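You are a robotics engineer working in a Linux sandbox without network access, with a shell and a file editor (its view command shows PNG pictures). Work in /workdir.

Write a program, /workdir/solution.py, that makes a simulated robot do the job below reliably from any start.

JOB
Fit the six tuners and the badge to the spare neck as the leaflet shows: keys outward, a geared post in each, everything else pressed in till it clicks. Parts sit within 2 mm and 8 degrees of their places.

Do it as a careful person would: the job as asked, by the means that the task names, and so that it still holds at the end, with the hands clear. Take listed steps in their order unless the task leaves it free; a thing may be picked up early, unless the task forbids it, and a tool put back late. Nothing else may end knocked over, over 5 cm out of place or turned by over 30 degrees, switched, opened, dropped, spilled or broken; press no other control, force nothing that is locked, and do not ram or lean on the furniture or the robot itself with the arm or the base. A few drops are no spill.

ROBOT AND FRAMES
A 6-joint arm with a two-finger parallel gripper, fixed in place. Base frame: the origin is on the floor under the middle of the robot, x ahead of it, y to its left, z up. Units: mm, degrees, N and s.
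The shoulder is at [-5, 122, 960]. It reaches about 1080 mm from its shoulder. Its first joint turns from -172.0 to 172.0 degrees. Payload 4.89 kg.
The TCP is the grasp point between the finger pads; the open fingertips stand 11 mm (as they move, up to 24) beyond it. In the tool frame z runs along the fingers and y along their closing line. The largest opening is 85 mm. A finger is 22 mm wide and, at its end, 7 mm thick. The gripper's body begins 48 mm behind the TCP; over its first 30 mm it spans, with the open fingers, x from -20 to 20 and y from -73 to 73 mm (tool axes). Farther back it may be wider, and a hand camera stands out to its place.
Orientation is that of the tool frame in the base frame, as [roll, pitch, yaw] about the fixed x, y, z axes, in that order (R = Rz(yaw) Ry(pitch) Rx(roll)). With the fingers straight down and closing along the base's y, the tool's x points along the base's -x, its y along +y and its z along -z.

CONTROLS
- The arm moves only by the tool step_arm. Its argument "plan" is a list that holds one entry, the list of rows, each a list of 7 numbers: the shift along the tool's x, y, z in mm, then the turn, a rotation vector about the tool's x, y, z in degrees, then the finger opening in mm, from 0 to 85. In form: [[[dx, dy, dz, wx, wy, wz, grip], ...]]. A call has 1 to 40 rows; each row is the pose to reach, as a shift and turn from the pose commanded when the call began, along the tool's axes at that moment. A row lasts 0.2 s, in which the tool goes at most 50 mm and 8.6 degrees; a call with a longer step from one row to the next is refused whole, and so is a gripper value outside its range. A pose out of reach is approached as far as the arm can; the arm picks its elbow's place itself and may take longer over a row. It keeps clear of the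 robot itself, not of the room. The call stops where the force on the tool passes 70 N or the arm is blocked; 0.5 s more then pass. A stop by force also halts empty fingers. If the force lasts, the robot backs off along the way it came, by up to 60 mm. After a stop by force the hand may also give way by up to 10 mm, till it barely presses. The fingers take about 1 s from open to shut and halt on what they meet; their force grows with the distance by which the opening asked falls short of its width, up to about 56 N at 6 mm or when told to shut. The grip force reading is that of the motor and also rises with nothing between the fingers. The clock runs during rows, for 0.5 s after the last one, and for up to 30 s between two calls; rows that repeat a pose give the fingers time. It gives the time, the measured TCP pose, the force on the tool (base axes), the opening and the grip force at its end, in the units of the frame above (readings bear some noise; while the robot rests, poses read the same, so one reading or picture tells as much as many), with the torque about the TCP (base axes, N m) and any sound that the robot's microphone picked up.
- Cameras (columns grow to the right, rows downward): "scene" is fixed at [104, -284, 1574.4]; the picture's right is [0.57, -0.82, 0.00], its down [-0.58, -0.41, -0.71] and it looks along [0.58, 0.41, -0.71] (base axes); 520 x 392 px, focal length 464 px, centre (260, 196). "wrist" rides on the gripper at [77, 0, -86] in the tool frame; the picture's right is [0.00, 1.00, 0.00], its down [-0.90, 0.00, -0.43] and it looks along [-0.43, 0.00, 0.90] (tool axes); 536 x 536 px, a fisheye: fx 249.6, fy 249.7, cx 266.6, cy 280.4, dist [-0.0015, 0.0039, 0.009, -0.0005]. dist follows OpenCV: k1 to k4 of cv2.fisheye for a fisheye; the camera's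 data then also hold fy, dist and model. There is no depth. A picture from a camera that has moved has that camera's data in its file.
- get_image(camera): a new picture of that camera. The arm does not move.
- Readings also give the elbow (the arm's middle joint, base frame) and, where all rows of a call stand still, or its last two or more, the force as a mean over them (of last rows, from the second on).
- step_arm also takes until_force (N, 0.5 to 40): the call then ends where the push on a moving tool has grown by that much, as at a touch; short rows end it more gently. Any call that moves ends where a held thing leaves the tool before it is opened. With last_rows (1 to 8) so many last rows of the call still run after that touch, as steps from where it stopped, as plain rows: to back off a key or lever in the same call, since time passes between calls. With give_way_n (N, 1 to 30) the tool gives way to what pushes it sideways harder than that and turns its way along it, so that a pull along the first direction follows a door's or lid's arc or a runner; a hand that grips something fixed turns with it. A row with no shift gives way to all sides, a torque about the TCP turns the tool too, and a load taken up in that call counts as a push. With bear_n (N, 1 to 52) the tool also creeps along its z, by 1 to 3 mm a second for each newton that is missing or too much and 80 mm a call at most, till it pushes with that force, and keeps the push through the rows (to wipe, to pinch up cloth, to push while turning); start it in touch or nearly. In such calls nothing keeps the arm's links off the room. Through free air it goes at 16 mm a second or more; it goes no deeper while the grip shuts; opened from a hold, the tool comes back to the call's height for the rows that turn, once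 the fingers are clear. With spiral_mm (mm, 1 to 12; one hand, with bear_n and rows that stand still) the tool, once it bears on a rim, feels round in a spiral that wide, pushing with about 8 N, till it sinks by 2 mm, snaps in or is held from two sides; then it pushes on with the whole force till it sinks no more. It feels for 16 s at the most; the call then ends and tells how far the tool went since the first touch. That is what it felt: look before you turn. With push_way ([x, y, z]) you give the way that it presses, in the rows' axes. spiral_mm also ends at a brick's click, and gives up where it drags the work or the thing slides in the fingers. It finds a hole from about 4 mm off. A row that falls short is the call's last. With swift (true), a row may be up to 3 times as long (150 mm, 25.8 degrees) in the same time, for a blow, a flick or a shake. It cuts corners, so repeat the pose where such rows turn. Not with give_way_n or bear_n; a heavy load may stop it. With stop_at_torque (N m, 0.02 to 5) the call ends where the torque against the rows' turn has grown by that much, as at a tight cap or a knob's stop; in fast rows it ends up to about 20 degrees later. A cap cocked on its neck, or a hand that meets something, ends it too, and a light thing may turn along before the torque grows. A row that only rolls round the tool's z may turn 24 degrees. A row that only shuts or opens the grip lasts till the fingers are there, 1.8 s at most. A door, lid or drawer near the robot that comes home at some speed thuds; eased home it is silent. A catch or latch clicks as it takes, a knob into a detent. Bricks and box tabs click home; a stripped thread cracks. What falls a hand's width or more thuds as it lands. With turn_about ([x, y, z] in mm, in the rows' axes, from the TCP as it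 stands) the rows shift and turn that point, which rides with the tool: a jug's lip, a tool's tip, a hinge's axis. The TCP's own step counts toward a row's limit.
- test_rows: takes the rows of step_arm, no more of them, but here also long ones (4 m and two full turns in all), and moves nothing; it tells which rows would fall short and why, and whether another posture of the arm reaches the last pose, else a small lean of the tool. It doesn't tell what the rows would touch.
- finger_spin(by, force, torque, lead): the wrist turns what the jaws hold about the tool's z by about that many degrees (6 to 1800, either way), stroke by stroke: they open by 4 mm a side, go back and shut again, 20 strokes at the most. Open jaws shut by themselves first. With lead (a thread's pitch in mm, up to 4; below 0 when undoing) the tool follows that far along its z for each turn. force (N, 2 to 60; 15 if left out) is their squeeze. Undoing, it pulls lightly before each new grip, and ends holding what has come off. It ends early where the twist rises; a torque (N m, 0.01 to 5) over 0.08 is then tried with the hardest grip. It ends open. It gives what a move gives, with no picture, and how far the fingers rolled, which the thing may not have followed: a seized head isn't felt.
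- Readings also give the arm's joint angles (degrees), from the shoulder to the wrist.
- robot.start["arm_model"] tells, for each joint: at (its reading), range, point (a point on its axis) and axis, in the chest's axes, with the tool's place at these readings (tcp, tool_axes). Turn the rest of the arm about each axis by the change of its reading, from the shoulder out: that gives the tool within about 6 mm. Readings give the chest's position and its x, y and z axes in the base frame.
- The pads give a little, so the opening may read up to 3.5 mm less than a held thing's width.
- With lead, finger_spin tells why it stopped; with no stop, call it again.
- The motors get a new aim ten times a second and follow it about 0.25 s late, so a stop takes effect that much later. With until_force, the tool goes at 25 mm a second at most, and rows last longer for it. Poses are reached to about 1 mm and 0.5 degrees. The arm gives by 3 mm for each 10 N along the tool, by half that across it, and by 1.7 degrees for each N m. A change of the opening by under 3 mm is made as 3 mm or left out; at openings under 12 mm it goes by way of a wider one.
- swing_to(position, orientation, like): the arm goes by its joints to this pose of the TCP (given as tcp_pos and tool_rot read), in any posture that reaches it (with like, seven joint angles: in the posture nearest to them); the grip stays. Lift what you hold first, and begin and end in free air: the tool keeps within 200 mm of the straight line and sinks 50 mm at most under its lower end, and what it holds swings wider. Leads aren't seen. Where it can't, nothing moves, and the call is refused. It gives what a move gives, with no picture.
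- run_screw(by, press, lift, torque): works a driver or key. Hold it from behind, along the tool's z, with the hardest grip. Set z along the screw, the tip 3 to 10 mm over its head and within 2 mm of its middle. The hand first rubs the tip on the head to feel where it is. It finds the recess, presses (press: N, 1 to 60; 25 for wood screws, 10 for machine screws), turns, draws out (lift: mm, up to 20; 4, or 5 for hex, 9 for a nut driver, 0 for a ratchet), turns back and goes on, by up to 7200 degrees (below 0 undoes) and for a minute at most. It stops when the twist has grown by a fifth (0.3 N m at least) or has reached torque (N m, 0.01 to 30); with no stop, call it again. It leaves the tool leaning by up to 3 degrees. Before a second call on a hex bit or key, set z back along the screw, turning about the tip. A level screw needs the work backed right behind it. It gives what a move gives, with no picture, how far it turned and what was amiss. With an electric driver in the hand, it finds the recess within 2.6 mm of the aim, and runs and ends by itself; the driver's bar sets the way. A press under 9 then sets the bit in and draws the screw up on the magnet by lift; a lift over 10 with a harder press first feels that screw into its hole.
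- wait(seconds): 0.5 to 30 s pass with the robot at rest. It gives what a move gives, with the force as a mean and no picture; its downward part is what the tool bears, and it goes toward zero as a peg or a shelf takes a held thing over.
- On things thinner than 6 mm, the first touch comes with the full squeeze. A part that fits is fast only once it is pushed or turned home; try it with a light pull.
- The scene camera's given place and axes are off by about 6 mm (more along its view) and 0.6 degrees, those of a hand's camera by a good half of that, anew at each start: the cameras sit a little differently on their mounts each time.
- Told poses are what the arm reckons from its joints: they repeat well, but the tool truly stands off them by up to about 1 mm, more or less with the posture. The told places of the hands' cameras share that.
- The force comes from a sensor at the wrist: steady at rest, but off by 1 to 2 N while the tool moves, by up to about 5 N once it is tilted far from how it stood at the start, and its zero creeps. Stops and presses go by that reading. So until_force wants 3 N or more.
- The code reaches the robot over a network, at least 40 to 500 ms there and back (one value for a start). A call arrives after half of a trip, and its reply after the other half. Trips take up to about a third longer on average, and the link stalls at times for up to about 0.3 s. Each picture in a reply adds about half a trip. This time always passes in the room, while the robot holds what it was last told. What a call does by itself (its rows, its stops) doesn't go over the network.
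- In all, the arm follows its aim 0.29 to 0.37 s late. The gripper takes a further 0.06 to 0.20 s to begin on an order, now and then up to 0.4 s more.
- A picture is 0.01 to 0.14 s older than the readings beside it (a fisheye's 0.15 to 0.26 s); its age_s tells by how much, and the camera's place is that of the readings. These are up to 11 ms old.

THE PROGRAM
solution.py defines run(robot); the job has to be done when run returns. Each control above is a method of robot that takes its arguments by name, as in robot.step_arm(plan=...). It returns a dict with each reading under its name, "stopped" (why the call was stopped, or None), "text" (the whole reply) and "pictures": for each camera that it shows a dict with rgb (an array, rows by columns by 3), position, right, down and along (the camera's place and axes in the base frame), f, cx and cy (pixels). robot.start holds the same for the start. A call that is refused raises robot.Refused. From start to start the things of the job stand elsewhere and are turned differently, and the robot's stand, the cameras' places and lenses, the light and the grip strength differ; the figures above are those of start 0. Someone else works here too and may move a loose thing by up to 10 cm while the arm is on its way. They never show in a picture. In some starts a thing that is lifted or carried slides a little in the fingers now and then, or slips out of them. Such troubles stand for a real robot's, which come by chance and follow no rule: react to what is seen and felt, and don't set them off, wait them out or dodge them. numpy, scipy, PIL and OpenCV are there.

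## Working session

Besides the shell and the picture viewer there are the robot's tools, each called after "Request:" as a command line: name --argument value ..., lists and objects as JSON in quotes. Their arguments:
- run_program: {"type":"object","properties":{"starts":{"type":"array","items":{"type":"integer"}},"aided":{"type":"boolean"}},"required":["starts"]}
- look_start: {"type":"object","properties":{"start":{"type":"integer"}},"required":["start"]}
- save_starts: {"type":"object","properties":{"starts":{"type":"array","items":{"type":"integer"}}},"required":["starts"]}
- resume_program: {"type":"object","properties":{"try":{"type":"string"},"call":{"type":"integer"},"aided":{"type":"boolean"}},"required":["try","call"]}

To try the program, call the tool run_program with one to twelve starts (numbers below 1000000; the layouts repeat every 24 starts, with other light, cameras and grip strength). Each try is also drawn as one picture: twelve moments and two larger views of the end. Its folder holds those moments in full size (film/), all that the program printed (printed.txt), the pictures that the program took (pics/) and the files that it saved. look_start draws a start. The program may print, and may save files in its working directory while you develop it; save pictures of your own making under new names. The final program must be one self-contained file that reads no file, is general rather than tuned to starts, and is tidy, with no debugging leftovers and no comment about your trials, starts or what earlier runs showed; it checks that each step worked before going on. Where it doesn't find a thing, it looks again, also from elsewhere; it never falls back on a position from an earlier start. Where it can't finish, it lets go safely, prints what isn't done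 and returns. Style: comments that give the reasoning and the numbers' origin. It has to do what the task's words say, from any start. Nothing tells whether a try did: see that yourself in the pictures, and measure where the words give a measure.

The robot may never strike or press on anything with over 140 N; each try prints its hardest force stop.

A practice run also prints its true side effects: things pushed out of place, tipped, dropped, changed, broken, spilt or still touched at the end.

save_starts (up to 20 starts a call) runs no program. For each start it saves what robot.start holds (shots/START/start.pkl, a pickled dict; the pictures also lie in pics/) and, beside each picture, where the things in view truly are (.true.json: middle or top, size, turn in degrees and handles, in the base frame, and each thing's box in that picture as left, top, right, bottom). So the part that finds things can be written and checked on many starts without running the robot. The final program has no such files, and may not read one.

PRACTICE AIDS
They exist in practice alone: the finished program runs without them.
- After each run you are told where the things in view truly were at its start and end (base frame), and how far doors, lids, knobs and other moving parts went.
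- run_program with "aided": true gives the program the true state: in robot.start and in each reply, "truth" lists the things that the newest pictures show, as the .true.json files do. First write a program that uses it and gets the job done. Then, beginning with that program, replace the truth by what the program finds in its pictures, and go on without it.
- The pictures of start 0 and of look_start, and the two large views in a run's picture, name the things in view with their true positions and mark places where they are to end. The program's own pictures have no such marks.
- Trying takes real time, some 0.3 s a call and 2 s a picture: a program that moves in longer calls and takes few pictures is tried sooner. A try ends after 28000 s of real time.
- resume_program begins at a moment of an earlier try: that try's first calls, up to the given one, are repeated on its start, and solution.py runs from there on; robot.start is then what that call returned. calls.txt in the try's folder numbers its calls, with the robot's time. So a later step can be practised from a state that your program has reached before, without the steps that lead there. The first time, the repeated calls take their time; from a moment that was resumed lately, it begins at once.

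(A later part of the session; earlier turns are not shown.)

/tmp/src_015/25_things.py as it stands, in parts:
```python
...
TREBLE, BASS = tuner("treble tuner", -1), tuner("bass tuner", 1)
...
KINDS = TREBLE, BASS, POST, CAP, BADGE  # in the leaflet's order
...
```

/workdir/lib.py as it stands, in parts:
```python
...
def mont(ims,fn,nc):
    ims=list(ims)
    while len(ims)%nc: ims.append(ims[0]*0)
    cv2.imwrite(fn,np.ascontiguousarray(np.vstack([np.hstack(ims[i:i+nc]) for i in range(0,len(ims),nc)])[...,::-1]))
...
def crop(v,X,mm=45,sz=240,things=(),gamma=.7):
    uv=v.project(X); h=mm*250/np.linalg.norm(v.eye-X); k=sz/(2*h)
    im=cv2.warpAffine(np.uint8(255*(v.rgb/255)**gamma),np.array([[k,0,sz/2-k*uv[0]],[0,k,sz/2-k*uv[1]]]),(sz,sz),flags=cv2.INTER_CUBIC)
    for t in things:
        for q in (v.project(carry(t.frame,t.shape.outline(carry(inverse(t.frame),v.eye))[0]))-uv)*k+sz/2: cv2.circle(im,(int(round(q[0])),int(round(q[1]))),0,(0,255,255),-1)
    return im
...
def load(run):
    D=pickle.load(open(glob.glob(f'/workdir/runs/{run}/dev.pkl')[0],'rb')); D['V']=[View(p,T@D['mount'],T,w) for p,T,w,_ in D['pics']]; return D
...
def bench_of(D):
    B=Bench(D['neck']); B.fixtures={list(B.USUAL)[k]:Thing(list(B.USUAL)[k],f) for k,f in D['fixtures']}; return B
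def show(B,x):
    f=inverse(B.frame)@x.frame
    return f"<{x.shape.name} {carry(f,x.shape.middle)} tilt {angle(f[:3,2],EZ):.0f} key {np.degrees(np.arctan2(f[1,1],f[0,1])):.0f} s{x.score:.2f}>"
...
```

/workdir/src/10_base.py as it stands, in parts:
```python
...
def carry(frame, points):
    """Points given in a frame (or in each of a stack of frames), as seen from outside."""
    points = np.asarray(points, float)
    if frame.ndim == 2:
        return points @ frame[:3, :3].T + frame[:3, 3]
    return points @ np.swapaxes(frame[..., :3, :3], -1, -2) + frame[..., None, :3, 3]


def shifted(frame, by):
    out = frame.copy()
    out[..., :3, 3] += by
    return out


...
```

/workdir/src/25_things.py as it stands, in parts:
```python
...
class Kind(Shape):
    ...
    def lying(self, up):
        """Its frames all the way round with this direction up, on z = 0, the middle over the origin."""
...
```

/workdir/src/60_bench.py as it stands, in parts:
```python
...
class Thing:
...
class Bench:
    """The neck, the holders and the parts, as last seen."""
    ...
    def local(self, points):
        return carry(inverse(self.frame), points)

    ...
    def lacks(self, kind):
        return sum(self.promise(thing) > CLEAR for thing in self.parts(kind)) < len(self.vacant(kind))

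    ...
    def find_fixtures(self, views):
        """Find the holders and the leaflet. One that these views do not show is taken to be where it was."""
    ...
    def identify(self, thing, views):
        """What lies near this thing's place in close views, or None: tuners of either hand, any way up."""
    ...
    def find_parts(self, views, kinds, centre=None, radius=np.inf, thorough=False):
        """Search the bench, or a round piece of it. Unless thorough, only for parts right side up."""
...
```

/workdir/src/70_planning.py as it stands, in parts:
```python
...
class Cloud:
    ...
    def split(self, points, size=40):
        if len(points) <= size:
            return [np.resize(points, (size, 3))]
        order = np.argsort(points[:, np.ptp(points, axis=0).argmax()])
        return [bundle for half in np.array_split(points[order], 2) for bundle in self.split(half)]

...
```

```bash
cd /workdir && cat dev.py dev_slip.py lib.py lv.py; ls; ls runs 2>/dev/null | tail -30
```

```text
# ======== DEV ONLY
import pickle, time, traceback
_log = open('dev.log', 'w'); _pics = []; _t0 = time.time(); _S = {'neck': np.eye(4), 'depth': 0}
np.set_printoptions(precision=1, suppress=True, linewidth=200)
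def _p(*a): print('%4.0f' % (time.time() - _t0), ' ' * _S['depth'], *a, file=_log, flush=True)
def _f(x):
    if isinstance(x, Thing):
        f = inverse(_S['neck']) @ x.frame
        return f"<{getattr(x.shape, 'name', '?')} {carry(f, x.shape.middle)} tilt {angle(f[:3, 2], EZ):.0f} key {np.degrees(np.arctan2(f[1, 1], f[0, 1])):.0f} s{x.score:.2f}>"
    if isinstance(x, Plan):
        return f"<plan {x.cost:.1f} w{x.width}" + (f" tilt {angle(x.pick[:3, 2], -EZ):.0f}" if x.pick is not None else '') + '>'
    if isinstance(x, Kind): return x.name
    if isinstance(x, np.ndarray) and x.shape == (4, 4): return f"@{(inverse(_S['neck']) @ x)[:3, 3]}"
    if isinstance(x, np.ndarray) and x.shape == (3,): return f"{carry(inverse(_S['neck']), x)}"
    if isinstance(x, float): return '%.2f' % x
    if isinstance(x, (list, tuple, np.ndarray)): return f'[{len(x)}]'
    return str(x)[:40]
def _wrap(cls, name, before=True, after=True):
    fn = getattr(cls, name)
    def w(self, *a, **k):
        if before: _p('>' + name, *map(_f, a))
        _S['depth'] += 1
        try: r = fn(self, *a, **k)
        except Exception as e:
            _S['depth'] -= 1; _p('!' + name, repr(e)[:150]); raise
        _S['depth'] -= 1
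        if after and r is not None: _p('<' + name, _f(r))
        return r
    setattr(cls, name, w)
for _n in 'survey search_for fit_one clear_head go_over withdraw'.split(): _wrap(Job, _n)
for _n in 'tamp drag'.split(): _wrap(Worker, _n)
for _n in 'inspect bring'.split(): _wrap(Job, _n, False)
_wrap(Worker, 'let_go', False); _wrap(Bench, 'fixtures_stand', False)
_take = Worker.take
def _take2(self, thing, plan): _p('take', _f(plan), '->', _f(Thing(thing.shape, plan.target))); _take(self, thing, plan)
Worker.take = _take2
def _dev():
    send, look, init, regard, find_parts = Arm.send, Arm.look, Job.__init__, Worker.regard_load, Bench.find_parts
    def send_(self, tools, **o):
        r = send(self, tools, **o); d = self.reading; _S['calls'] = _S.get('calls', 0) + 1
        if 'bear_n' in o or r or 'heard' in d['text']:
            extra = [l for l in d['text'].splitlines() if l.startswith('heard')]
            _p(f"send#{_S['calls']} t{d['time_s']}", {k: v for k, v in o.items() if k != 'push_way'}, _f(self.tool), 'off', self.tool[:3, 3] - tools[-1][:3, 3], 'tilt %.0f' % angle(self.tool[:3, 2], -EZ), 'F', d.get('mean force', d['force']), 'w', d['grip_width'], extra, (r or '').split(': ', 1)[-1][:45])
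        return r
    def look_(self):
        r = self.call(self.robot.get_image, camera='wrist'); pic = r['pictures']['wrist']; _S['calls'] = _S.get('calls', 0) + 1
        _S['truth'] = r.get('truth'); _S['all'] = _S.get('all', []) + [r.get('truth')]; v = View(pic, self.tool @ self.mount, self.tool, self.width); v.index = len(_pics)
        _pics.append((pic, self.tool, self.width, r.get('truth')))
        return v
    def init_(self, arm, neck):
        _S['neck'] = neck; _S['job'] = self; _p('neck', neck[:3, 3], yaw_of(neck), 'mount', arm.mount[:3, 3]); init(self, arm, neck)
    def regard_(self, *A):
        a = self.load; regard(self, *A); b = self.load; d = inverse(a.frame) @ b.frame
        _S.setdefault('held', []).append((len(_pics) - 1, KINDS.index(a.shape), a.frame, b.frame))
        tr = [t for t in _S['truth'] or [] if np.linalg.norm(t['centre'] - carry(self.arm.tool, b.middle)) < 15]
        _p(f'regard pic{len(_pics) - 1} moved', b.middle - a.middle, a.frame[:3, :3] @ turn_of(d[:3, :3]), 'lean %.0f' % angle(b.frame[:3, 2], -EZ),
           *[f"truth-est {self.arm.tool[:3, :3].T @ (t['centre'] - carry(self.arm.tool, b.middle))} tilt {t.get('tilt')} vs {angle((self.arm.tool @ b.frame)[:3, 2], EZ):.0f}" for t in tr])
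    def find_parts_(self, *a, **k):
        find_parts(self, *a, **k)
        for kind in a[1]: _p('found', *[_f(t).replace(kind.name, kind.name[:2]) for t in self.loose if t.shape is kind], k or '')
    Arm.send, Arm.look, Job.__init__, Worker.regard_load, Bench.find_parts = send_, look_, init_, regard_, find_parts_
    seated = Bench.shows_seated
    def seated_(self, kind, seat, views):
        r = seated(self, kind, seat, views); _S.setdefault('seated', []).append(([v.index for v in views], KINDS.index(kind), seat, r)); _p('seated', [v.index for v in views], r); return r
    Bench.shows_seated = seated_
    global refine
    refine0 = refine
    def refine_(shape, frame, views, *a, **k):
        r = refine0(shape, frame, views, *a, **k)
        import sys
        if sys._getframe(1).f_code.co_name == 'approach':
            _p(f'lastlook pic{views[0].index} s{r[0]:.2f} moved', carry(r[1], shape.middle) - carry(frame, shape.middle), turn_of(r[1][:3, :3] @ frame[:3, :3].T))
            _S.setdefault('last', []).append((views[0].index, KINDS.index(shape), frame, r[1]))
        return r
    refine = refine_
_dev()
_run = run
def run(robot):
    try: _run(robot)
    except Exception: traceback.print_exc(file=_log); print(traceback.format_exc()[-400:])
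    _p('end'); j = _S.get('job')
    pickle.dump(dict(pics=_pics, neck=_S['neck'], mount=j and j.arm.mount, held=_S.get('held'), seated=_S.get('seated'), last=_S.get('last'),
                     fixtures=j and [(list(Bench.USUAL).index(k), t.frame) for k, t in j.bench.fixtures.items()]), open('dev.pkl', 'wb'))

# ======== DEV: injected troubles
def _inject():
    take, regard = Worker.take, Worker.regard_load; rng = {}
    def R(self): return rng.setdefault(0, np.random.default_rng(int(self.bench.frame[0, 3] * 100)))
    def take_(self, thing, plan):
        take(self, thing, plan); r = R(self); key = (thing.shape.name, len(self.bench.fitted))
        if key not in rng and r.random() < P_SLIP:
            rng[key] = 1
            goal = self.arm.aim @ pose(axes=turn(EY * r.uniform(-35, 10)))
            goal = shifted(self.planner.aloft(goal, self.load), -r.uniform(5, 22) * EZ)
            if self.planner.room(goal[None], 40, self.bench.solids(), 10)[0] > 3 and self.bench.local(goal[:3, 3])[0] > -190: self.feel(goal, pace=5)
            if self.bench.local(self.arm.tool[:3, 3])[0] > -190:
                _p('INJECTED slip'); self.arm.grip(min(self.width + 14, 85)); self.arm.grip(0); self.check_load()
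    def regard_(self, *a):
        regard(self, *a); r = R(self)
        if self.load.shape.keyed and r.random() < P_YAW:
            y = r.choice([-4, -3, 3, 4]); _p('INJECTED yaw', y); self.load = Thing(self.load.shape, self.load.frame @ flat_pose(0, 0, 0, y), self.load.score)
    Worker.take, Worker.regard_load = take_, regard_
P_SLIP, P_YAW = 0.6, 0.5
_inject()
import glob,pickle,time,json,sys
for _f in sorted(glob.glob('/workdir/src/*.py')): exec(compile(open(_f).read(),_f,'exec'))
np.set_printoptions(precision=1,suppress=True,linewidth=170)
def mont(ims,fn,nc):
    ims=list(ims)
    while len(ims)%nc: ims.append(ims[0]*0)
    cv2.imwrite(fn,np.ascontiguousarray(np.vstack([np.hstack(ims[i:i+nc]) for i in range(0,len(ims),nc)])[...,::-1]))
def label(im,t):
    im=np.ascontiguousarray(im); cv2.putText(im,str(t),(4,16),0,.5,(0,0,0),3); cv2.putText(im,str(t),(4,16),0,.5,(255,255,255),1); return im
def plane(v,F,a,b,res,grid=None):
    """picture on the xy plane of frame F; columns: a range along x, rows: b range along y"""
    G=lattice(np.arange(*b,res),np.arange(*a,res),[0])[:,[1,0,2]].reshape(len(np.arange(*b,res)),-1,3)
    im=sample(v.rgb,v.project(carry(F,G)))
    if grid:
        for x in np.arange(np.ceil(a[0]/grid)*grid,a[1],grid): im[::3,int((x-a[0])/res)]=(0,255,0) if x==0 else 255
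        for y in np.arange(np.ceil(b[0]/grid)*grid,b[1],grid): im[int((y-b[0])/res),::3]=(0,255,0) if y==0 else 255
    return im
def survey(s,kinds=('sur','cal','high')):
    M,F,fn=pickle.load(open('/workdir/MF.pkl','rb'))[s]; L=pickle.load(open('/workdir/'+fn,'rb'))
    tr={}
    for x in L:
        for t in x[4] or []: tr[(t['name'],tuple(np.round(np.array(t['centre'])/6)))]=t
    T=[]
    for t in tr.values():
        if not any(u['name']==t['name'] and np.linalg.norm(np.subtract(u['centre'],t['centre']))<5 for u in T): T.append(t)
    return F,[View(p,T_@M,T_,w) for n,p,T_,w,_ in L if n in kinds],T
def mosaic(V,F,a,b,z,res,grid=None,power=6):
    G=lattice(np.arange(*b,res),np.arange(*a,res),[z])[:,[1,0,2]].reshape(len(np.arange(*b,res)),-1,3); X=carry(F,G); S=0;W=1e-30
    for v in V:
        uv=v.project(X); w=sample(v.usable,uv)*(100/np.linalg.norm(X-v.eye,axis=2))**power; S=S+w[...,None]*sample(v.rgb,uv); W=W+w
    im=np.uint8(255*(S/W[...,None]/255)**.7)
    if grid:
        for x in np.arange(np.ceil(a[0]/grid)*grid,a[1],grid): im[::4,int((x-a[0])/res)]=(0,255,0) if x==0 else 255
        for y in np.arange(np.ceil(b[0]/grid)*grid,b[1],grid): im[int((y-b[0])/res),::4]=(0,255,0) if y==0 else 255
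    return im
def crop(v,X,mm=45,sz=240,things=(),gamma=.7):
    uv=v.project(X); h=mm*250/np.linalg.norm(v.eye-X); k=sz/(2*h)
    im=cv2.warpAffine(np.uint8(255*(v.rgb/255)**gamma),np.array([[k,0,sz/2-k*uv[0]],[0,k,sz/2-k*uv[1]]]),(sz,sz),flags=cv2.INTER_CUBIC)
    for t in things:
        for q in (v.project(carry(t.frame,t.shape.outline(carry(inverse(t.frame),v.eye))[0]))-uv)*k+sz/2: cv2.circle(im,(int(round(q[0])),int(round(q[1]))),0,(0,255,255),-1)
    return im
def bench(s):
    F,V,T=survey(s,('sur','cal')); B=Bench(shifted(F,[0,0,-49])); B.fixtures={sh:Thing(sh,f) for sh,f in zip(B.USUAL,pickle.load(open('/workdir/FX.pkl','rb'))[s])}
    B.loose=[Thing(KINDS[k],f,c) for k,f,c in pickle.load(open(f'/tmp/loose{s}.pkl','rb'))]
    return B,V,T
def load(run):
    D=pickle.load(open(glob.glob(f'/workdir/runs/{run}/dev.pkl')[0],'rb')); D['V']=[View(p,T@D['mount'],T,w) for p,T,w,_ in D['pics']]; return D
def heldpics(D,sel=None,sz=200,over=True):
    ims=[]
    for i,k,a,b in D['held']:
        if sel is None or sel(i,KINDS[k]):
            v=D['V'][i]; t=Thing(KINDS[k],v.tool@b); ims.append(label(crop(v,t.middle,32 if k<3 else 22,sz,[t] if over else []),i))
    return ims
def bench_of(D):
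    B=Bench(D['neck']); B.fixtures={list(B.USUAL)[k]:Thing(list(B.USUAL)[k],f) for k,f in D['fixtures']}; return B
def show(B,x):
    f=inverse(B.frame)@x.frame
    return f"<{x.shape.name} {carry(f,x.shape.middle)} tilt {angle(f[:3,2],EZ):.0f} key {np.degrees(np.arctan2(f[1,1],f[0,1])):.0f} s{x.score:.2f}>"
class FakeRobot:
    def __init__(s,n): s.start=pickle.load(open(f'/workdir/shots/{n}/start.pkl','rb'))
def job_of(n,B):
    arm=Arm(FakeRobot(n)); J=Job(arm,B.frame); J.bench.fixtures,J.bench.loose=B.fixtures,B.loose; return J
import sys,re
r=sys.argv[1]; a=int(sys.argv[2]); b=int(sys.argv[3]); pat=sys.argv[4] if len(sys.argv)>4 else None
L=open(f'runs/{r}/dev.log').read().splitlines()
for i,l in enumerate(L):
    if a<=i<b and (pat is None or re.search(pat,l)):
        l=re.sub(r' +',' ',l).replace("the force on the tool changed by as much as w","touch").replace("it sank and bears again, or is held from two","sank").replace("'until_force'","uf").replace("'bear_n'","bear").replace("'spiral_mm'","sp").replace(' tuner','').replace('[ ','[').replace(' ]',']').replace(' []','').replace("Setback(","(")
        print(i,l.strip().split(' ',1)[-1][:250])
D.pkl
D2.pkl
FX.pkl
FX_old.pkl
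H.pkl
MF.pkl
__pycache__
cal0.py
dev.py
dev_drop.py
dev_pop.py
dev_slip.py
dev_survey.py
dev_x.py
e1.py
e2.py
e3.py
e4.py
e5.py
e6.py
e7.py
e8.py
ed.py
exp0.py
fit0.py
fit1.py
fit2.py
geo.py
ins.py
lg.py
lib.py
lv.py
mkcal.py
mount0a.npy
mount0b.npy
pics
runs
shots
solution.py
src
start0
t_a.py
t_all.py
t_b.py
t_c.py
t_d.py
t_drop.py
t_e.py
t_f.py
t_fix.py
t_g.py
t_h.py
t_neck.py
t_parts.py
t_plan.py
t_x.py
v
010_start12
010_start13
010_start14
010_start15
010_start16
010_start17
010_start18
010_start19
010_start20
010_start21
010_start22
010_start23
011_start0
012_start1
012_start2
012_start3
012_start4
013_start1
013_start4
014_start1
014_start3
014_start4
014_start5
014_start6
014_start7
015_start26
015_start32
015_start34
015_start37
016_start34
```

```bash
cd /workdir && cat t_f.py t_g.py t_b.py t_e.py ed.py; nproc; free -g
```

```text
from lib import *
D=load('015_start34'); B=bench_of(D); V=D['V'][39:46]
for i,v in enumerate(V): v.index=39+i
tiles=carry(B.frame,lattice([21,60],[27,66],[0]))
for s in tiles:
  print(B.local(s),B.floors(s),[v.index for v in B.best_views(V,s+46*EZ,4)])
  for g in B.guesses(POST,V,s[None],21,POST.ups): print('  ',show(B,g),'->',show(B,B.fit(g,V)))
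B.find_parts(V,[POST],carry(B.frame,(52,43,87)),130,True); print([show(B,t) for t in B.loose])
for i in range(39,50): print(i,B.local(D['V'][i].eye))
from lib import *
import collections
def yel(t,views):
    vals=[]; s=t.shape.solids[0]; P=s.surface(2.4); mid=P.mean(0)
    for v in views:
        p=P[~t.shape.hides(P,carry(inverse(t.frame),v.eye))]
        vals.append(-np.median(sample(v.redness(),v.project(carry(t.frame,.8*p+.2*mid)))))
    return np.median(vals)
R=collections.defaultdict(list)
for r in sorted(glob.glob('runs/01[45]_*')):
    r=r[5:]; D=load(r); o=collections.defaultdict(list)
    for i,k,a,b in D['last']:
        t=Thing(KINDS[k],a); V=D['V'][i-3:i]
        tr=[x for j in range(i-3,i+1) for x in D['pics'][j][3] or [] if np.linalg.norm(x['centre']-t.middle)<5 and t.shape.name.split()[-1] in x['name']]
        y=yel(t,V); key=(t.shape.name.split()[-1], 'real' if tr else 'GHOST', 'up' if a[2,2]>.9 else 'lying')
        o[key].append(y)
    print(r,'; '.join(f"{' '.join(k)} {min(v):.2f}..{max(v):.2f}" for k,v in sorted(o.items())),flush=True)
from lib import *
def settle(kind,f):
    levers=kind.surface.mean(0)-kind.hull; u=u0=f[2,:3]
    for _ in range(600):
        h=levers@u; w=np.exp((h-h.max())/.1); u=unit(u-.002*w@levers/w.sum())
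    R=f[:3,:3]@swing(u,u0); m=carry(f,kind.middle); g=pose(m-R@kind.middle,R); return g
r=sys.argv[1]; D=load(r); B=bench_of(D)
B.loose=[Thing(KINDS[k],f,s) for k,f,s in pickle.load(open(f'/tmp/close_{r}.pkl','rb'))]; J=job_of(int(r[-1]),B); Pl=J.planner
for x in list(B.loose):
    k=x.shape
    if x.frame[2,2]>.9 and len(sys.argv)<3: continue
    J.bench.fitted=[] if k.keyed else [Thing(kind, B.frame @ seat) for kind in (TREBLE, BASS) for seat in seats(kind)]
    keep=J.bench.loose; J.bench.loose=[t for t in keep if t is not x and t.shape is k][:2]+[x]; o=show(B,x).replace(' tuner',''); t0=time.time()
    for n in range(5):
        try: p,a=J.plan(x,B.frame@seats(k)[0],10)
        except Setback: o+=' STUCK'; break
        b=a if a.cost<p.cost else p
        o+=f" {'fit' if b is p else 'aside' if b.width else 'drag'}(%.0f w%d t%.0f/%.0f%s)"%(b.cost,b.width,angle(b.pick[:3,2],-EZ),angle((b.target@inverse(x.frame)@b.pick)[:3,2],-EZ),' slim' if Pl.slim else '')
        if b is p: break
        y=Thing(k,b.target)
        if b.width:
            if J.bench.in_socket(y): y=Thing(k,shifted(b.target,-6*EZ))
            else: o+=' rel%.0f h%.0f'%(angle(b.target[:3,2],EZ),Pl.height(b.target,k)); g=settle(k,b.target); y=Thing(k,shifted(g,-EZ*Pl.height(g,k)))
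        J.bench.loose[-1]=x=y; o+=f'->{carry(inverse(B.frame),x.middle).round()[:2]} {angle(x.frame[:3,2],EZ):.0f}'
    J.bench.loose=keep; print(o,'%.0fs'%(time.time()-t0),flush=True)
from lib import *
r=sys.argv[1]; D=load(r); F=D['neck']; idx=[int(x) for x in sys.argv[2].split(',')]; X=np.array([float(x) for x in sys.argv[3].split(',')])
mm=float(sys.argv[4]) if len(sys.argv)>4 else 40
ims=[]
for i in idx:
    v=D['V'][i]; ims.append(label(crop(v,carry(F,X),mm,300),i))
    for t in D['pics'][i][3] or []:
        c=carry(inverse(F),t['centre'])
        if np.linalg.norm(c-X)<mm: print(i,t['name'],c,t.get('tilt'),t.get('yaw_deg',t.get('turn')))
mont(ims,'v/a.png',min(len(ims),4))
def sub(fn,a,b,n=1):
    fn='/workdir/src/'+fn if '/' not in fn and fn[0].isdigit() else fn
    s=open(fn).read(); assert s.count(a)>=1,(fn,a)
    assert n==0 or s.count(a)==n,(fn,a,s.count(a))
    open(fn,'w').write(s.replace(a,b))
def between(fn,a,b,new):
    """replace from the start of a up to (not including) b; b=None: to the end"""
    fn='/workdir/src/'+fn if '/' not in fn and fn[0].isdigit() else fn
    s=open(fn).read(); assert s.count(a)==1,(fn,a,s.count(a)); i=s.index(a); j=len(s) if b is None else s.index(b,i+1)
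    open(fn,'w').write(s[:i]+new+s[j:])
2
               total        used        free      shared  buff/cache   available
Mem:               3           0           3           0           0           3
Swap:              0           0           0
```

```bash
cd /workdir && python lv.py 014_start1 0 60
```

```text
0 neck [715.1 249.9 740.3] -0.2330265751764503 mount [73.2 -1.3 -85.8]
1 >survey [9]
2 found <tr [-55.1 114.1 9.2] tilt 15 key -8 s0.65> <tr [-108.1 401. 10.] tilt 20 key -177 s0.57> <tr [-249.1 148.4 10.] tilt 20 key -82 s0.41>
3 found <ba [-109.9 471.7 12.6] tilt 47 key 49 s0.57> <ba [-51.7 297. 10.2] tilt 21 key -14 s0.57> <ba [-51.7 207.8 12.3] tilt 47 key -42 s0.54>
4 found <po [-101.8 -59.2 22.7] tilt 0 key 90 s0.60> <po [-162.2 -111.5 22.7] tilt 1 key 90 s0.57> <po [-51.9 -74.6 22.3] tilt 2 key 90 s0.56> <po [-239.7 -132.7 23.1] tilt 1 key 90 s0.45> <po [76.2 48.5 22.8] tilt 1 key 90 s0.44> <po [-79.6 13.4 22.2]
5 found <ca [-115.6 -247.2 22.8] tilt 0 key 90 s0.62> <ca [-72.7 -248.7 22.7] tilt 0 key 90 s0.56> <ca [-158.7 -246. 22.8] tilt 0 key 90 s0.55> <ca [13.3 -251.1 22.9] tilt 0 key 90 s0.55> <ca [56.2 -252.6 22.8] tilt 0 key 90 s0.54> <ca [-29.7 -250. 22.
6 found <ba [-217.1 -176.4 6.7] tilt 0 key 90 s0.50> <ba [235.4 -307.4 6.9] tilt 0 key 90 s0.22>
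7 >clear_head
8 <inspect <post [-50.5 -75.9 22.3] tilt 1 key 90 s0.57>
9 take <plan 6.2 w13 tilt 1> -> <post [-157.1 -193.1 32.8] tilt 0 key -180 s0.00>
10 lastlook pic38 s0.61 moved [0.4 0.1 -0.] [0. 0. 0.4]
11 >set_aside @[-157.1 -193.2 46.3]
12 regard pic39 moved [-0.2 0. -0.1] [0. 0. -0.3] lean 0 truth-est [0.3 -0.3 0.7] tilt 1 vs 0
13 <let_go <post [-156.9 -193.9 33.4] tilt 0 key -179 s0.57>
14 >fit_one treble
15 <inspect <treble [-55.6 113.9 8.9] tilt 14 key -8 s0.66>
16 take <plan 8.6 w18 tilt 22> -> <treble [38.9 -47.5 51.5] tilt 0 key 0 s0.00>
17 lastlook pic43 s0.65 moved [0.7 -0. -0.] [0. 0. -0.5]
18 regard pic44 moved [-0.1 0. -0.] [0.1 -0.1 0.3] lean 10 truth-est [-0.4 -0.1 0.3] tilt 1 vs 0
19 send#106 t215.9 {uf: 5} @[20.8 -42.1 92.6] off [-0.5 -0.4 10.] tilt 10 F [-0.8, -0.1, 1.1] w 17.3 touch
20 send#107 t218.9 {bear: 30, sp: 3} @[21.6 -41.5 83.6] off [0.8 0.6 -9.] tilt 9 F [-2.23, -0.23, 9.81] w 17.3 sank
21 <let_go <treble [39.5 -47.4 52.7] tilt 1 key -0 s0.66>
22 seated [45] True
23 >tamp treble @[22. -44.1 49.]
24 send#114 t230.0 {bear: 52} @[21.8 -44.2 87.4] off [0. -0.1 -1.4] tilt 0 F [-9.39, -0.87, 33.9] w 0.0 ['heard: snap']
25 >fit_one treble
26 <inspect <treble [-107.9 400.8 9.8] tilt 20 key -178 s0.63>
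27 take <plan 7.5 w18 tilt 20> -> <treble [38.9 -3.4 51.5] tilt 0 key 0 s0.00>
28 lastlook pic49 s0.66 moved [-0. 0.2 -0.] [-0. 0. 0.6]
29 regard pic50 moved [0.1 -0. 0.] [0. 0.1 0.2] lean 0 truth-est [0.1 0.4 0.8] tilt 2 vs 0
30 send#134 t279.8 {uf: 5} @[21.8 7.5 90.2] off [-0.2 0.1 9.7] tilt 0 F [-0.2, 0.2, 0.7] w 18.1 touch
31 send#135 t282.9 {bear: 30, sp: 3} @[22.2 8. 80.7] off [0.4 0.5 -9.5] tilt 1 F [-1.98, 0.18, 8.75] w 18.1 ['heard: snap'] sank
32 <let_go <treble [39. -3.4 51.8] tilt 1 key -0 s0.63>
33 >fit_one treble
34 <inspect <treble [-248.9 147.7 9.7] tilt 20 key -82 s0.43>
35 take <plan 6.8 w18 tilt 20> -> <treble [38.9 40.7 51.5] tilt 0 key 0 s0.00>
36 lastlook pic54 s0.39 moved [-0.5 -0.3 0.] [0. -0. -0.4]
37 regard pic55 moved [0.1 0. 0.1] [-0. -0.1 0.2] lean 0 truth-est [-0.6 0.4 0.7] tilt 1 vs 0
38 send#155 t339.9 {bear: 30, sp: 3} @[21.6 52.5 80.1] off [-0.4 1. -1.8] tilt 3 F [-1.19, -0.67, 8.2] w 18.1 ['heard: snap'] sank
39 <let_go <treble [38.9 40.3 51.9] tilt 3 key 0 s0.43>
40 >fit_one bass
41 <inspect <bass [-109.6 471.3 11.9] tilt 46 key 49 s0.55>
42 take <plan 9.3 w18 tilt 36> -> <bass [-38.9 -47.4 51.5] tilt 0 key 180 s0.00>
43 lastlook pic59 s0.53 moved [-0.5 0.3 0.] [0. -0. -0.1]
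44 regard pic60 moved [0.2 0. 0.1] [-0. -0.2 0.2] lean 11 truth-est [-0.6 -0.6 0.7] tilt 0 vs 0
45 send#176 t403.1 {bear: 30, sp: 3} @[-22. -33.6 80.4] off [-0.3 -0.7 -1.] tilt 9 F [-0.32, 0.69, 8.31] w 18.1 ['heard: snap'] sank
46 <let_go <bass [-38.5 -47.4 51.6] tilt 1 key 179 s0.55>
47 >fit_one bass
48 <inspect <bass [-51.7 296.8 10.1] tilt 21 key -15 s0.64>
49 take <plan 8.6 w18 tilt 12> -> <bass [-38.9 -3.3 51.5] tilt 0 key 180 s0.00>
50 lastlook pic64 s0.56 moved [-0.1 -0.1 -0.] [-0. -0. -0.7]
51 regard pic65 moved [0.3 -0.2 0.2] [0.6 -0. -3.3] lean 10 truth-est [-1.8 -0.8 2.5] tilt 12 vs 0
52 send#198 t460.4 {uf: 5} @[-21.6 7.2 92.7] off [-0. -0. 10.1] tilt 10 F [0.0, 0.3, 0.8] w 18.1 touch
53 send#199 t477.8 {bear: 30, sp: 3} @[-22. 4.8 89.4] off [-0.4 -2.4 -3.3] tilt 10 F [-0.48, -1.57, 7.95] w 17.6
54 regard pic66 moved [0.2 -0.2 0.1] [0.4 0.1 -2.4] lean 10 truth-est [-0.9 -0.5 0.1] tilt 24 vs 0
55 send#203 t485.7 {uf: 5} @[-20.8 6.9 90.2] off [0.5 0.2 7.5] tilt 10 F [0.1, -0.2, 0.9] w 17.6 touch
56 send#204 t500.8 {bear: 30, sp: 5} @[-21. 3.5 85.4] off [-0.2 -3.4 -4.8] tilt 12 F [-0.47, -0.06, 9.53] w 17.3 sank
57 <let_go <bass [-38.6 -7.7 54.6] tilt 2 key -179 s0.64>
58 seated [67] False
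59 !bring ('the bass is not in its seat')
```

```bash
cd /workdir && export OMP_NUM_THREADS=1 OPENBLAS_NUM_THREADS=1 && cat > t_i.py <<'E'
from lib import *
D=load('015_start37'); B=bench_of(D); V=D['V'][118:121]
for t in D['pics'][118][3]:
    if 'tuner' in t['name']: print(t['name'],B.local(t['centre']),t.get('tilt'))
for up in (0,1,6):
    t0=time.time(); x=Thing(TREBLE,shifted(TREBLE.lying(TREBLE.ups[up])[0],carry(B.frame,(-160,440,0))),.5)
    r=B.identify(x,V); print(r and show(B,r),time.time()-t0)
mont([crop(v,r.middle,40,300,[r]) for v in V],'v/a.png',3)
E
python t_i.py & python t_f.py; wait
```

```text
[21. 27.  0.] [0, 49] []
   <post [43.1 16.5 54.2] tilt 85 key -8 s0.21> -> <post [43.3 16.3 52.3] tilt 89 key -7 s0.08>
   <post [41.8 17.8 54.2] tilt 85 key -15 s0.20> -> <post [44.4 17.3 53.9] tilt 85 key -14 s0.13>
[21. 66.  0.] [0, 49] []
   <post [43.  46.4 54.2] tilt 85 key -8 s0.20> -> <post [43.8 48.1 52.1] tilt 79 key -7 s0.06>
   <post [43.1 60.7 54.2] tilt 85 key -0 s0.19> -> <post [42.8 55.7 52.6] tilt 84 key 2 s0.10>
[60. 27.  0.] [0] [40, 39, 44, 43]
   <post [51.  46.5 22.5] tilt 0 key 90 s0.53> -> <post [52.3 42.4 22.8] tilt 1 key 90 s0.55>
   <post [52.3 41.3 22.5] tilt 180 key 90 s0.27> -> <post [53.3 40.4 22.9] tilt 177 key 90 s0.18>
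[60. 66.  0.] [0] [39, 40, 44, 45]
   <post [44.4 53.1 22.5] tilt 0 key 90 s0.18> -> <post [50.3 47.1 22. ] tilt 1 key 90 s0.15>
   <post [41.8 53.1  5.2] tilt 85 key -135 s0.16> -> <post [42.3 53.7  6.4] tilt 87 key -139 s0.12>
['<post [52.3 42.4 22.8] tilt 1 key 90 s0.55>', '<post [-63.4  62.3   3.4] tilt 74 key 138 s0.27>']
39 [ 78.4 106.7 193.6]
40 [ 73.8 -22.8 192.7]
41 [-169.2  -54.4  169.9]
42 [-168.8   45.1  170.1]
43 [ 53.9 -55.9 217.4]
44 [ 54.2  45.2 217.2]
45 [ 10.3 145.2 199.3]
46 [-25.8 262.5 184.7]
47 [-118.9  199.7  185.4]
48 [-29.3 133.6 184.9]
49 [-14.3 112.3 138.4]
treble tuner [ 39. -47.  52.] 0
treble tuner [39.  -4.5 52. ] 0
treble tuner [-163.3  444.2   16. ] 90
bass tuner [-170.7  244.    22. ] 2
bass tuner [-56.4 377.2  12. ] 47
bass tuner [-61.1 252.   12. ] 47
tuner cap [-189.1 -196.5   23. ] 0
tuner cap [-146.  -197.1   23. ] 0
tuner cap [-102.9 -199.2   23. ] 0
tuner cap [ -59.7 -199.8   23. ] 0
<treble tuner [-163.2  444.    15.8] tilt 92 key -146 s0.47> 2.6041789054870605
<treble tuner [-163.2  444.    15.8] tilt 92 key -146 s0.47> 1.456268310546875
<treble tuner [-163.2  444.    15.8] tilt 92 key -146 s0.47> 1.4268229007720947
```

```bash
cd /workdir && export OMP_NUM_THREADS=1 OPENBLAS_NUM_THREADS=1 && cat > t_j.py <<'E'
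from lib import *
# replay the first survey of recorded runs and compare with the truth
for r in sys.argv[1:]:
    D=load(r); B=Bench(D['neck']); t0=time.time()
    import re
    first=min(i for i,*_ in D['last'])-3
    V=D['V'][:first]
    V=[v for v in V]
    B.find_fixtures(V); B.find_parts(V,KINDS); B.find_parts(V,[k for k in KINDS if B.lacks(k)],thorough=True)
    T=[]
    for p in D['pics'][:first]:
        for t in p[3] or []:
            if any(w in t['name'] for w in ('tuner','post','badge')) and not any(w in t['name'] for w in ('tray','rack','block','leaflet')) and not any(np.linalg.norm(np.subtract(t['centre'],u['centre']))<4 for u in T): T.append(t)
    hit=set(); ghosts=[]
    for x in B.loose:
        m=[i for i,t in enumerate(T) if np.linalg.norm(t['centre']-x.middle)<8 and x.shape.name.split()[0] in t['name']]
        if m: hit.add(m[0])
        else: ghosts.append(show(B,x))
    print(r,len(V),'views',len(B.fixtures),'fixtures','truth',len(T),'missed',[(t['name'],B.local(t['centre']),t.get('tilt')) for i,t in enumerate(T) if i not in hit],'ghosts',ghosts,'min true',min(x.score for x in B.loose if show(B,x) not in ghosts),'%.0fs'%(time.time()-t0),flush=True)
E
(timeout 560 python t_j.py 014_start1 014_start3 014_start4 015_start26 015_start32 > /tmp/j1.txt 2>&1 &  timeout 560 python t_j.py 014_start5 014_start6 014_start7 015_start34 015_start37 > /tmp/j2.txt 2>&1; wait); cat /tmp/j1.txt /tmp/j2.txt
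```

```text
014_start1 35 views 4 fixtures truth 16 missed [] ghosts ['<cap [  13.3 -251.1   22.9] tilt 0 key 90 s0.55>', '<cap [  56.2 -252.6   22.8] tilt 0 key 90 s0.54>', '<cap [-90.5 397.    4.5] tilt 0 key 90 s0.25>', '<cap [-248.6  171.3    3.9] tilt 0 key 90 s0.23>', '<badge [-217.1 -176.4    6.5] tilt 0 key 90 s0.52>'] min true 0.4038833956079412 31s
014_start3 34 views 4 fixtures truth 17 missed [] ghosts ['<post [-222.4  202.2   22.6] tilt 2 key 90 s0.21>', '<cap [  72.3 -239.9   22.8] tilt 0 key 90 s0.50>', '<badge [-61.3  -9.8   6.3] tilt 0 key 90 s0.57>'] min true 0.34720284388010647 24s
014_start4 35 views 4 fixtures truth 18 missed [] ghosts ['<post [150.5 271.6  21.3] tilt 5 key 90 s0.23>', '<badge [-97.1 -61.6   6. ] tilt 0 key 90 s0.51>'] min true 0.3919979016992784 23s
014_start5 36 views 4 fixtures truth 16 missed [] ghosts ['<post [-25.5 167.8  22.6] tilt 2 key 90 s0.22>', '<post [-220.4  235.8   22.6] tilt 4 key 90 s0.21>', '<cap [  50.9 -227.4   22.6] tilt 0 key 90 s0.57>', '<cap [   7.8 -227.3   22.6] tilt 0 key 90 s0.49>', '<badge [-173.9 -118.7    6.1] tilt 0 key 90 s0.48>'] min true 0.3905745829666486 26s
014_start6 35 views 4 fixtures truth 20 missed [('tuner holder', array([-154.3,  200.5,    9.8]), 0)] ghosts ['<post [163.9 330.7  21.2] tilt 11 key 90 s0.22>', '<post [-41.7 196.9  22.4] tilt 1 key 90 s0.21>', '<cap [-75.  222.4   4.3] tilt 0 key 90 s0.27>', '<cap [-80.7 133.4   4. ] tilt 0 key 90 s0.24>'] min true 0.38036819196294797 27s
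014_start7 37 views 4 fixtures truth 16 missed [] ghosts ['<cap [  57.4 -236.1   22.7] tilt 0 key 90 s0.53>', '<cap [  14.2 -235.5   22.5] tilt 0 key 90 s0.47>', '<badge [-62.4  28.6   5.8] tilt 0 key 90 s0.68>'] min true 0.305063345270621 24s
015_start34 35 views 4 fixtures truth 16 missed [] ghosts ['<post [-258.    52.7   22.8] tilt 4 key 90 s0.24>', '<post [ 213.3 -125.4   23.2] tilt 4 key 90 s0.22>', '<cap [  60.7 -231.9   22.2] tilt 0 key 90 s0.58>', '<cap [  17.5 -235.3   22.2] tilt 0 key 90 s0.52>', '<cap [-134.9  465.8    4.2] tilt 0 key 90 s0.29>', '<badge [-79.5  45.    5.9] tilt 0 key 90 s0.66>', '<badge [-208.2 -292.9    5.6] tilt 0 key 90 s0.21>'] min true 0.3149922552528487 22s
015_start37 35 views 4 fixtures truth 16 missed [] ghosts ['<post [-43.6 437.8  22.9] tilt 1 key 45 s0.20>', '<post [173.2 292.1  21.9] tilt 6 key 45 s0.20>', '<cap [  26.  -201.8   22.8] tilt 0 key 45 s0.71>', '<cap [ -16.9 -200.6   22.8] tilt 0 key 45 s0.69>', '<cap [-35.6 383.5   3.6] tilt 0 key 45 s0.28>', '<cap [-69.9 269.7   4.2] tilt 0 key 45 s0.24>', '<badge [84.5  1.3  5.6] tilt 0 key 45 s0.60>'] min true 0.4023828060308437 23s
```

View /workdir/v/a.png

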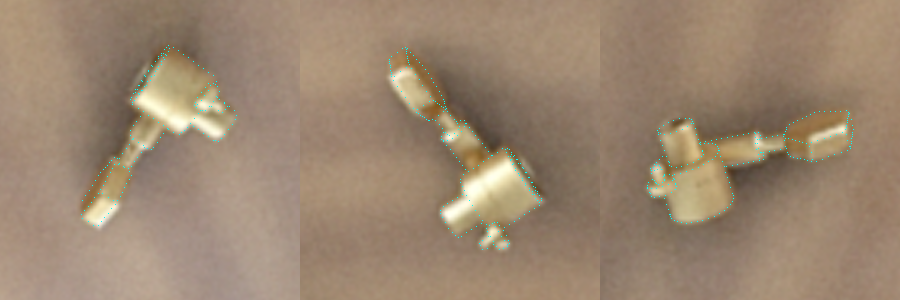

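```bash
cd /workdir && cat src/*.py dev.py > solution.py && python -c "
import ast;ast.parse(open('solution.py').read())" && python -m pyflakes solution.py 2>&1 | head; rm -rf /tmp/src_017; cp -r src /tmp/src_017
```

```text
python3.13: No module named pyflakes
```

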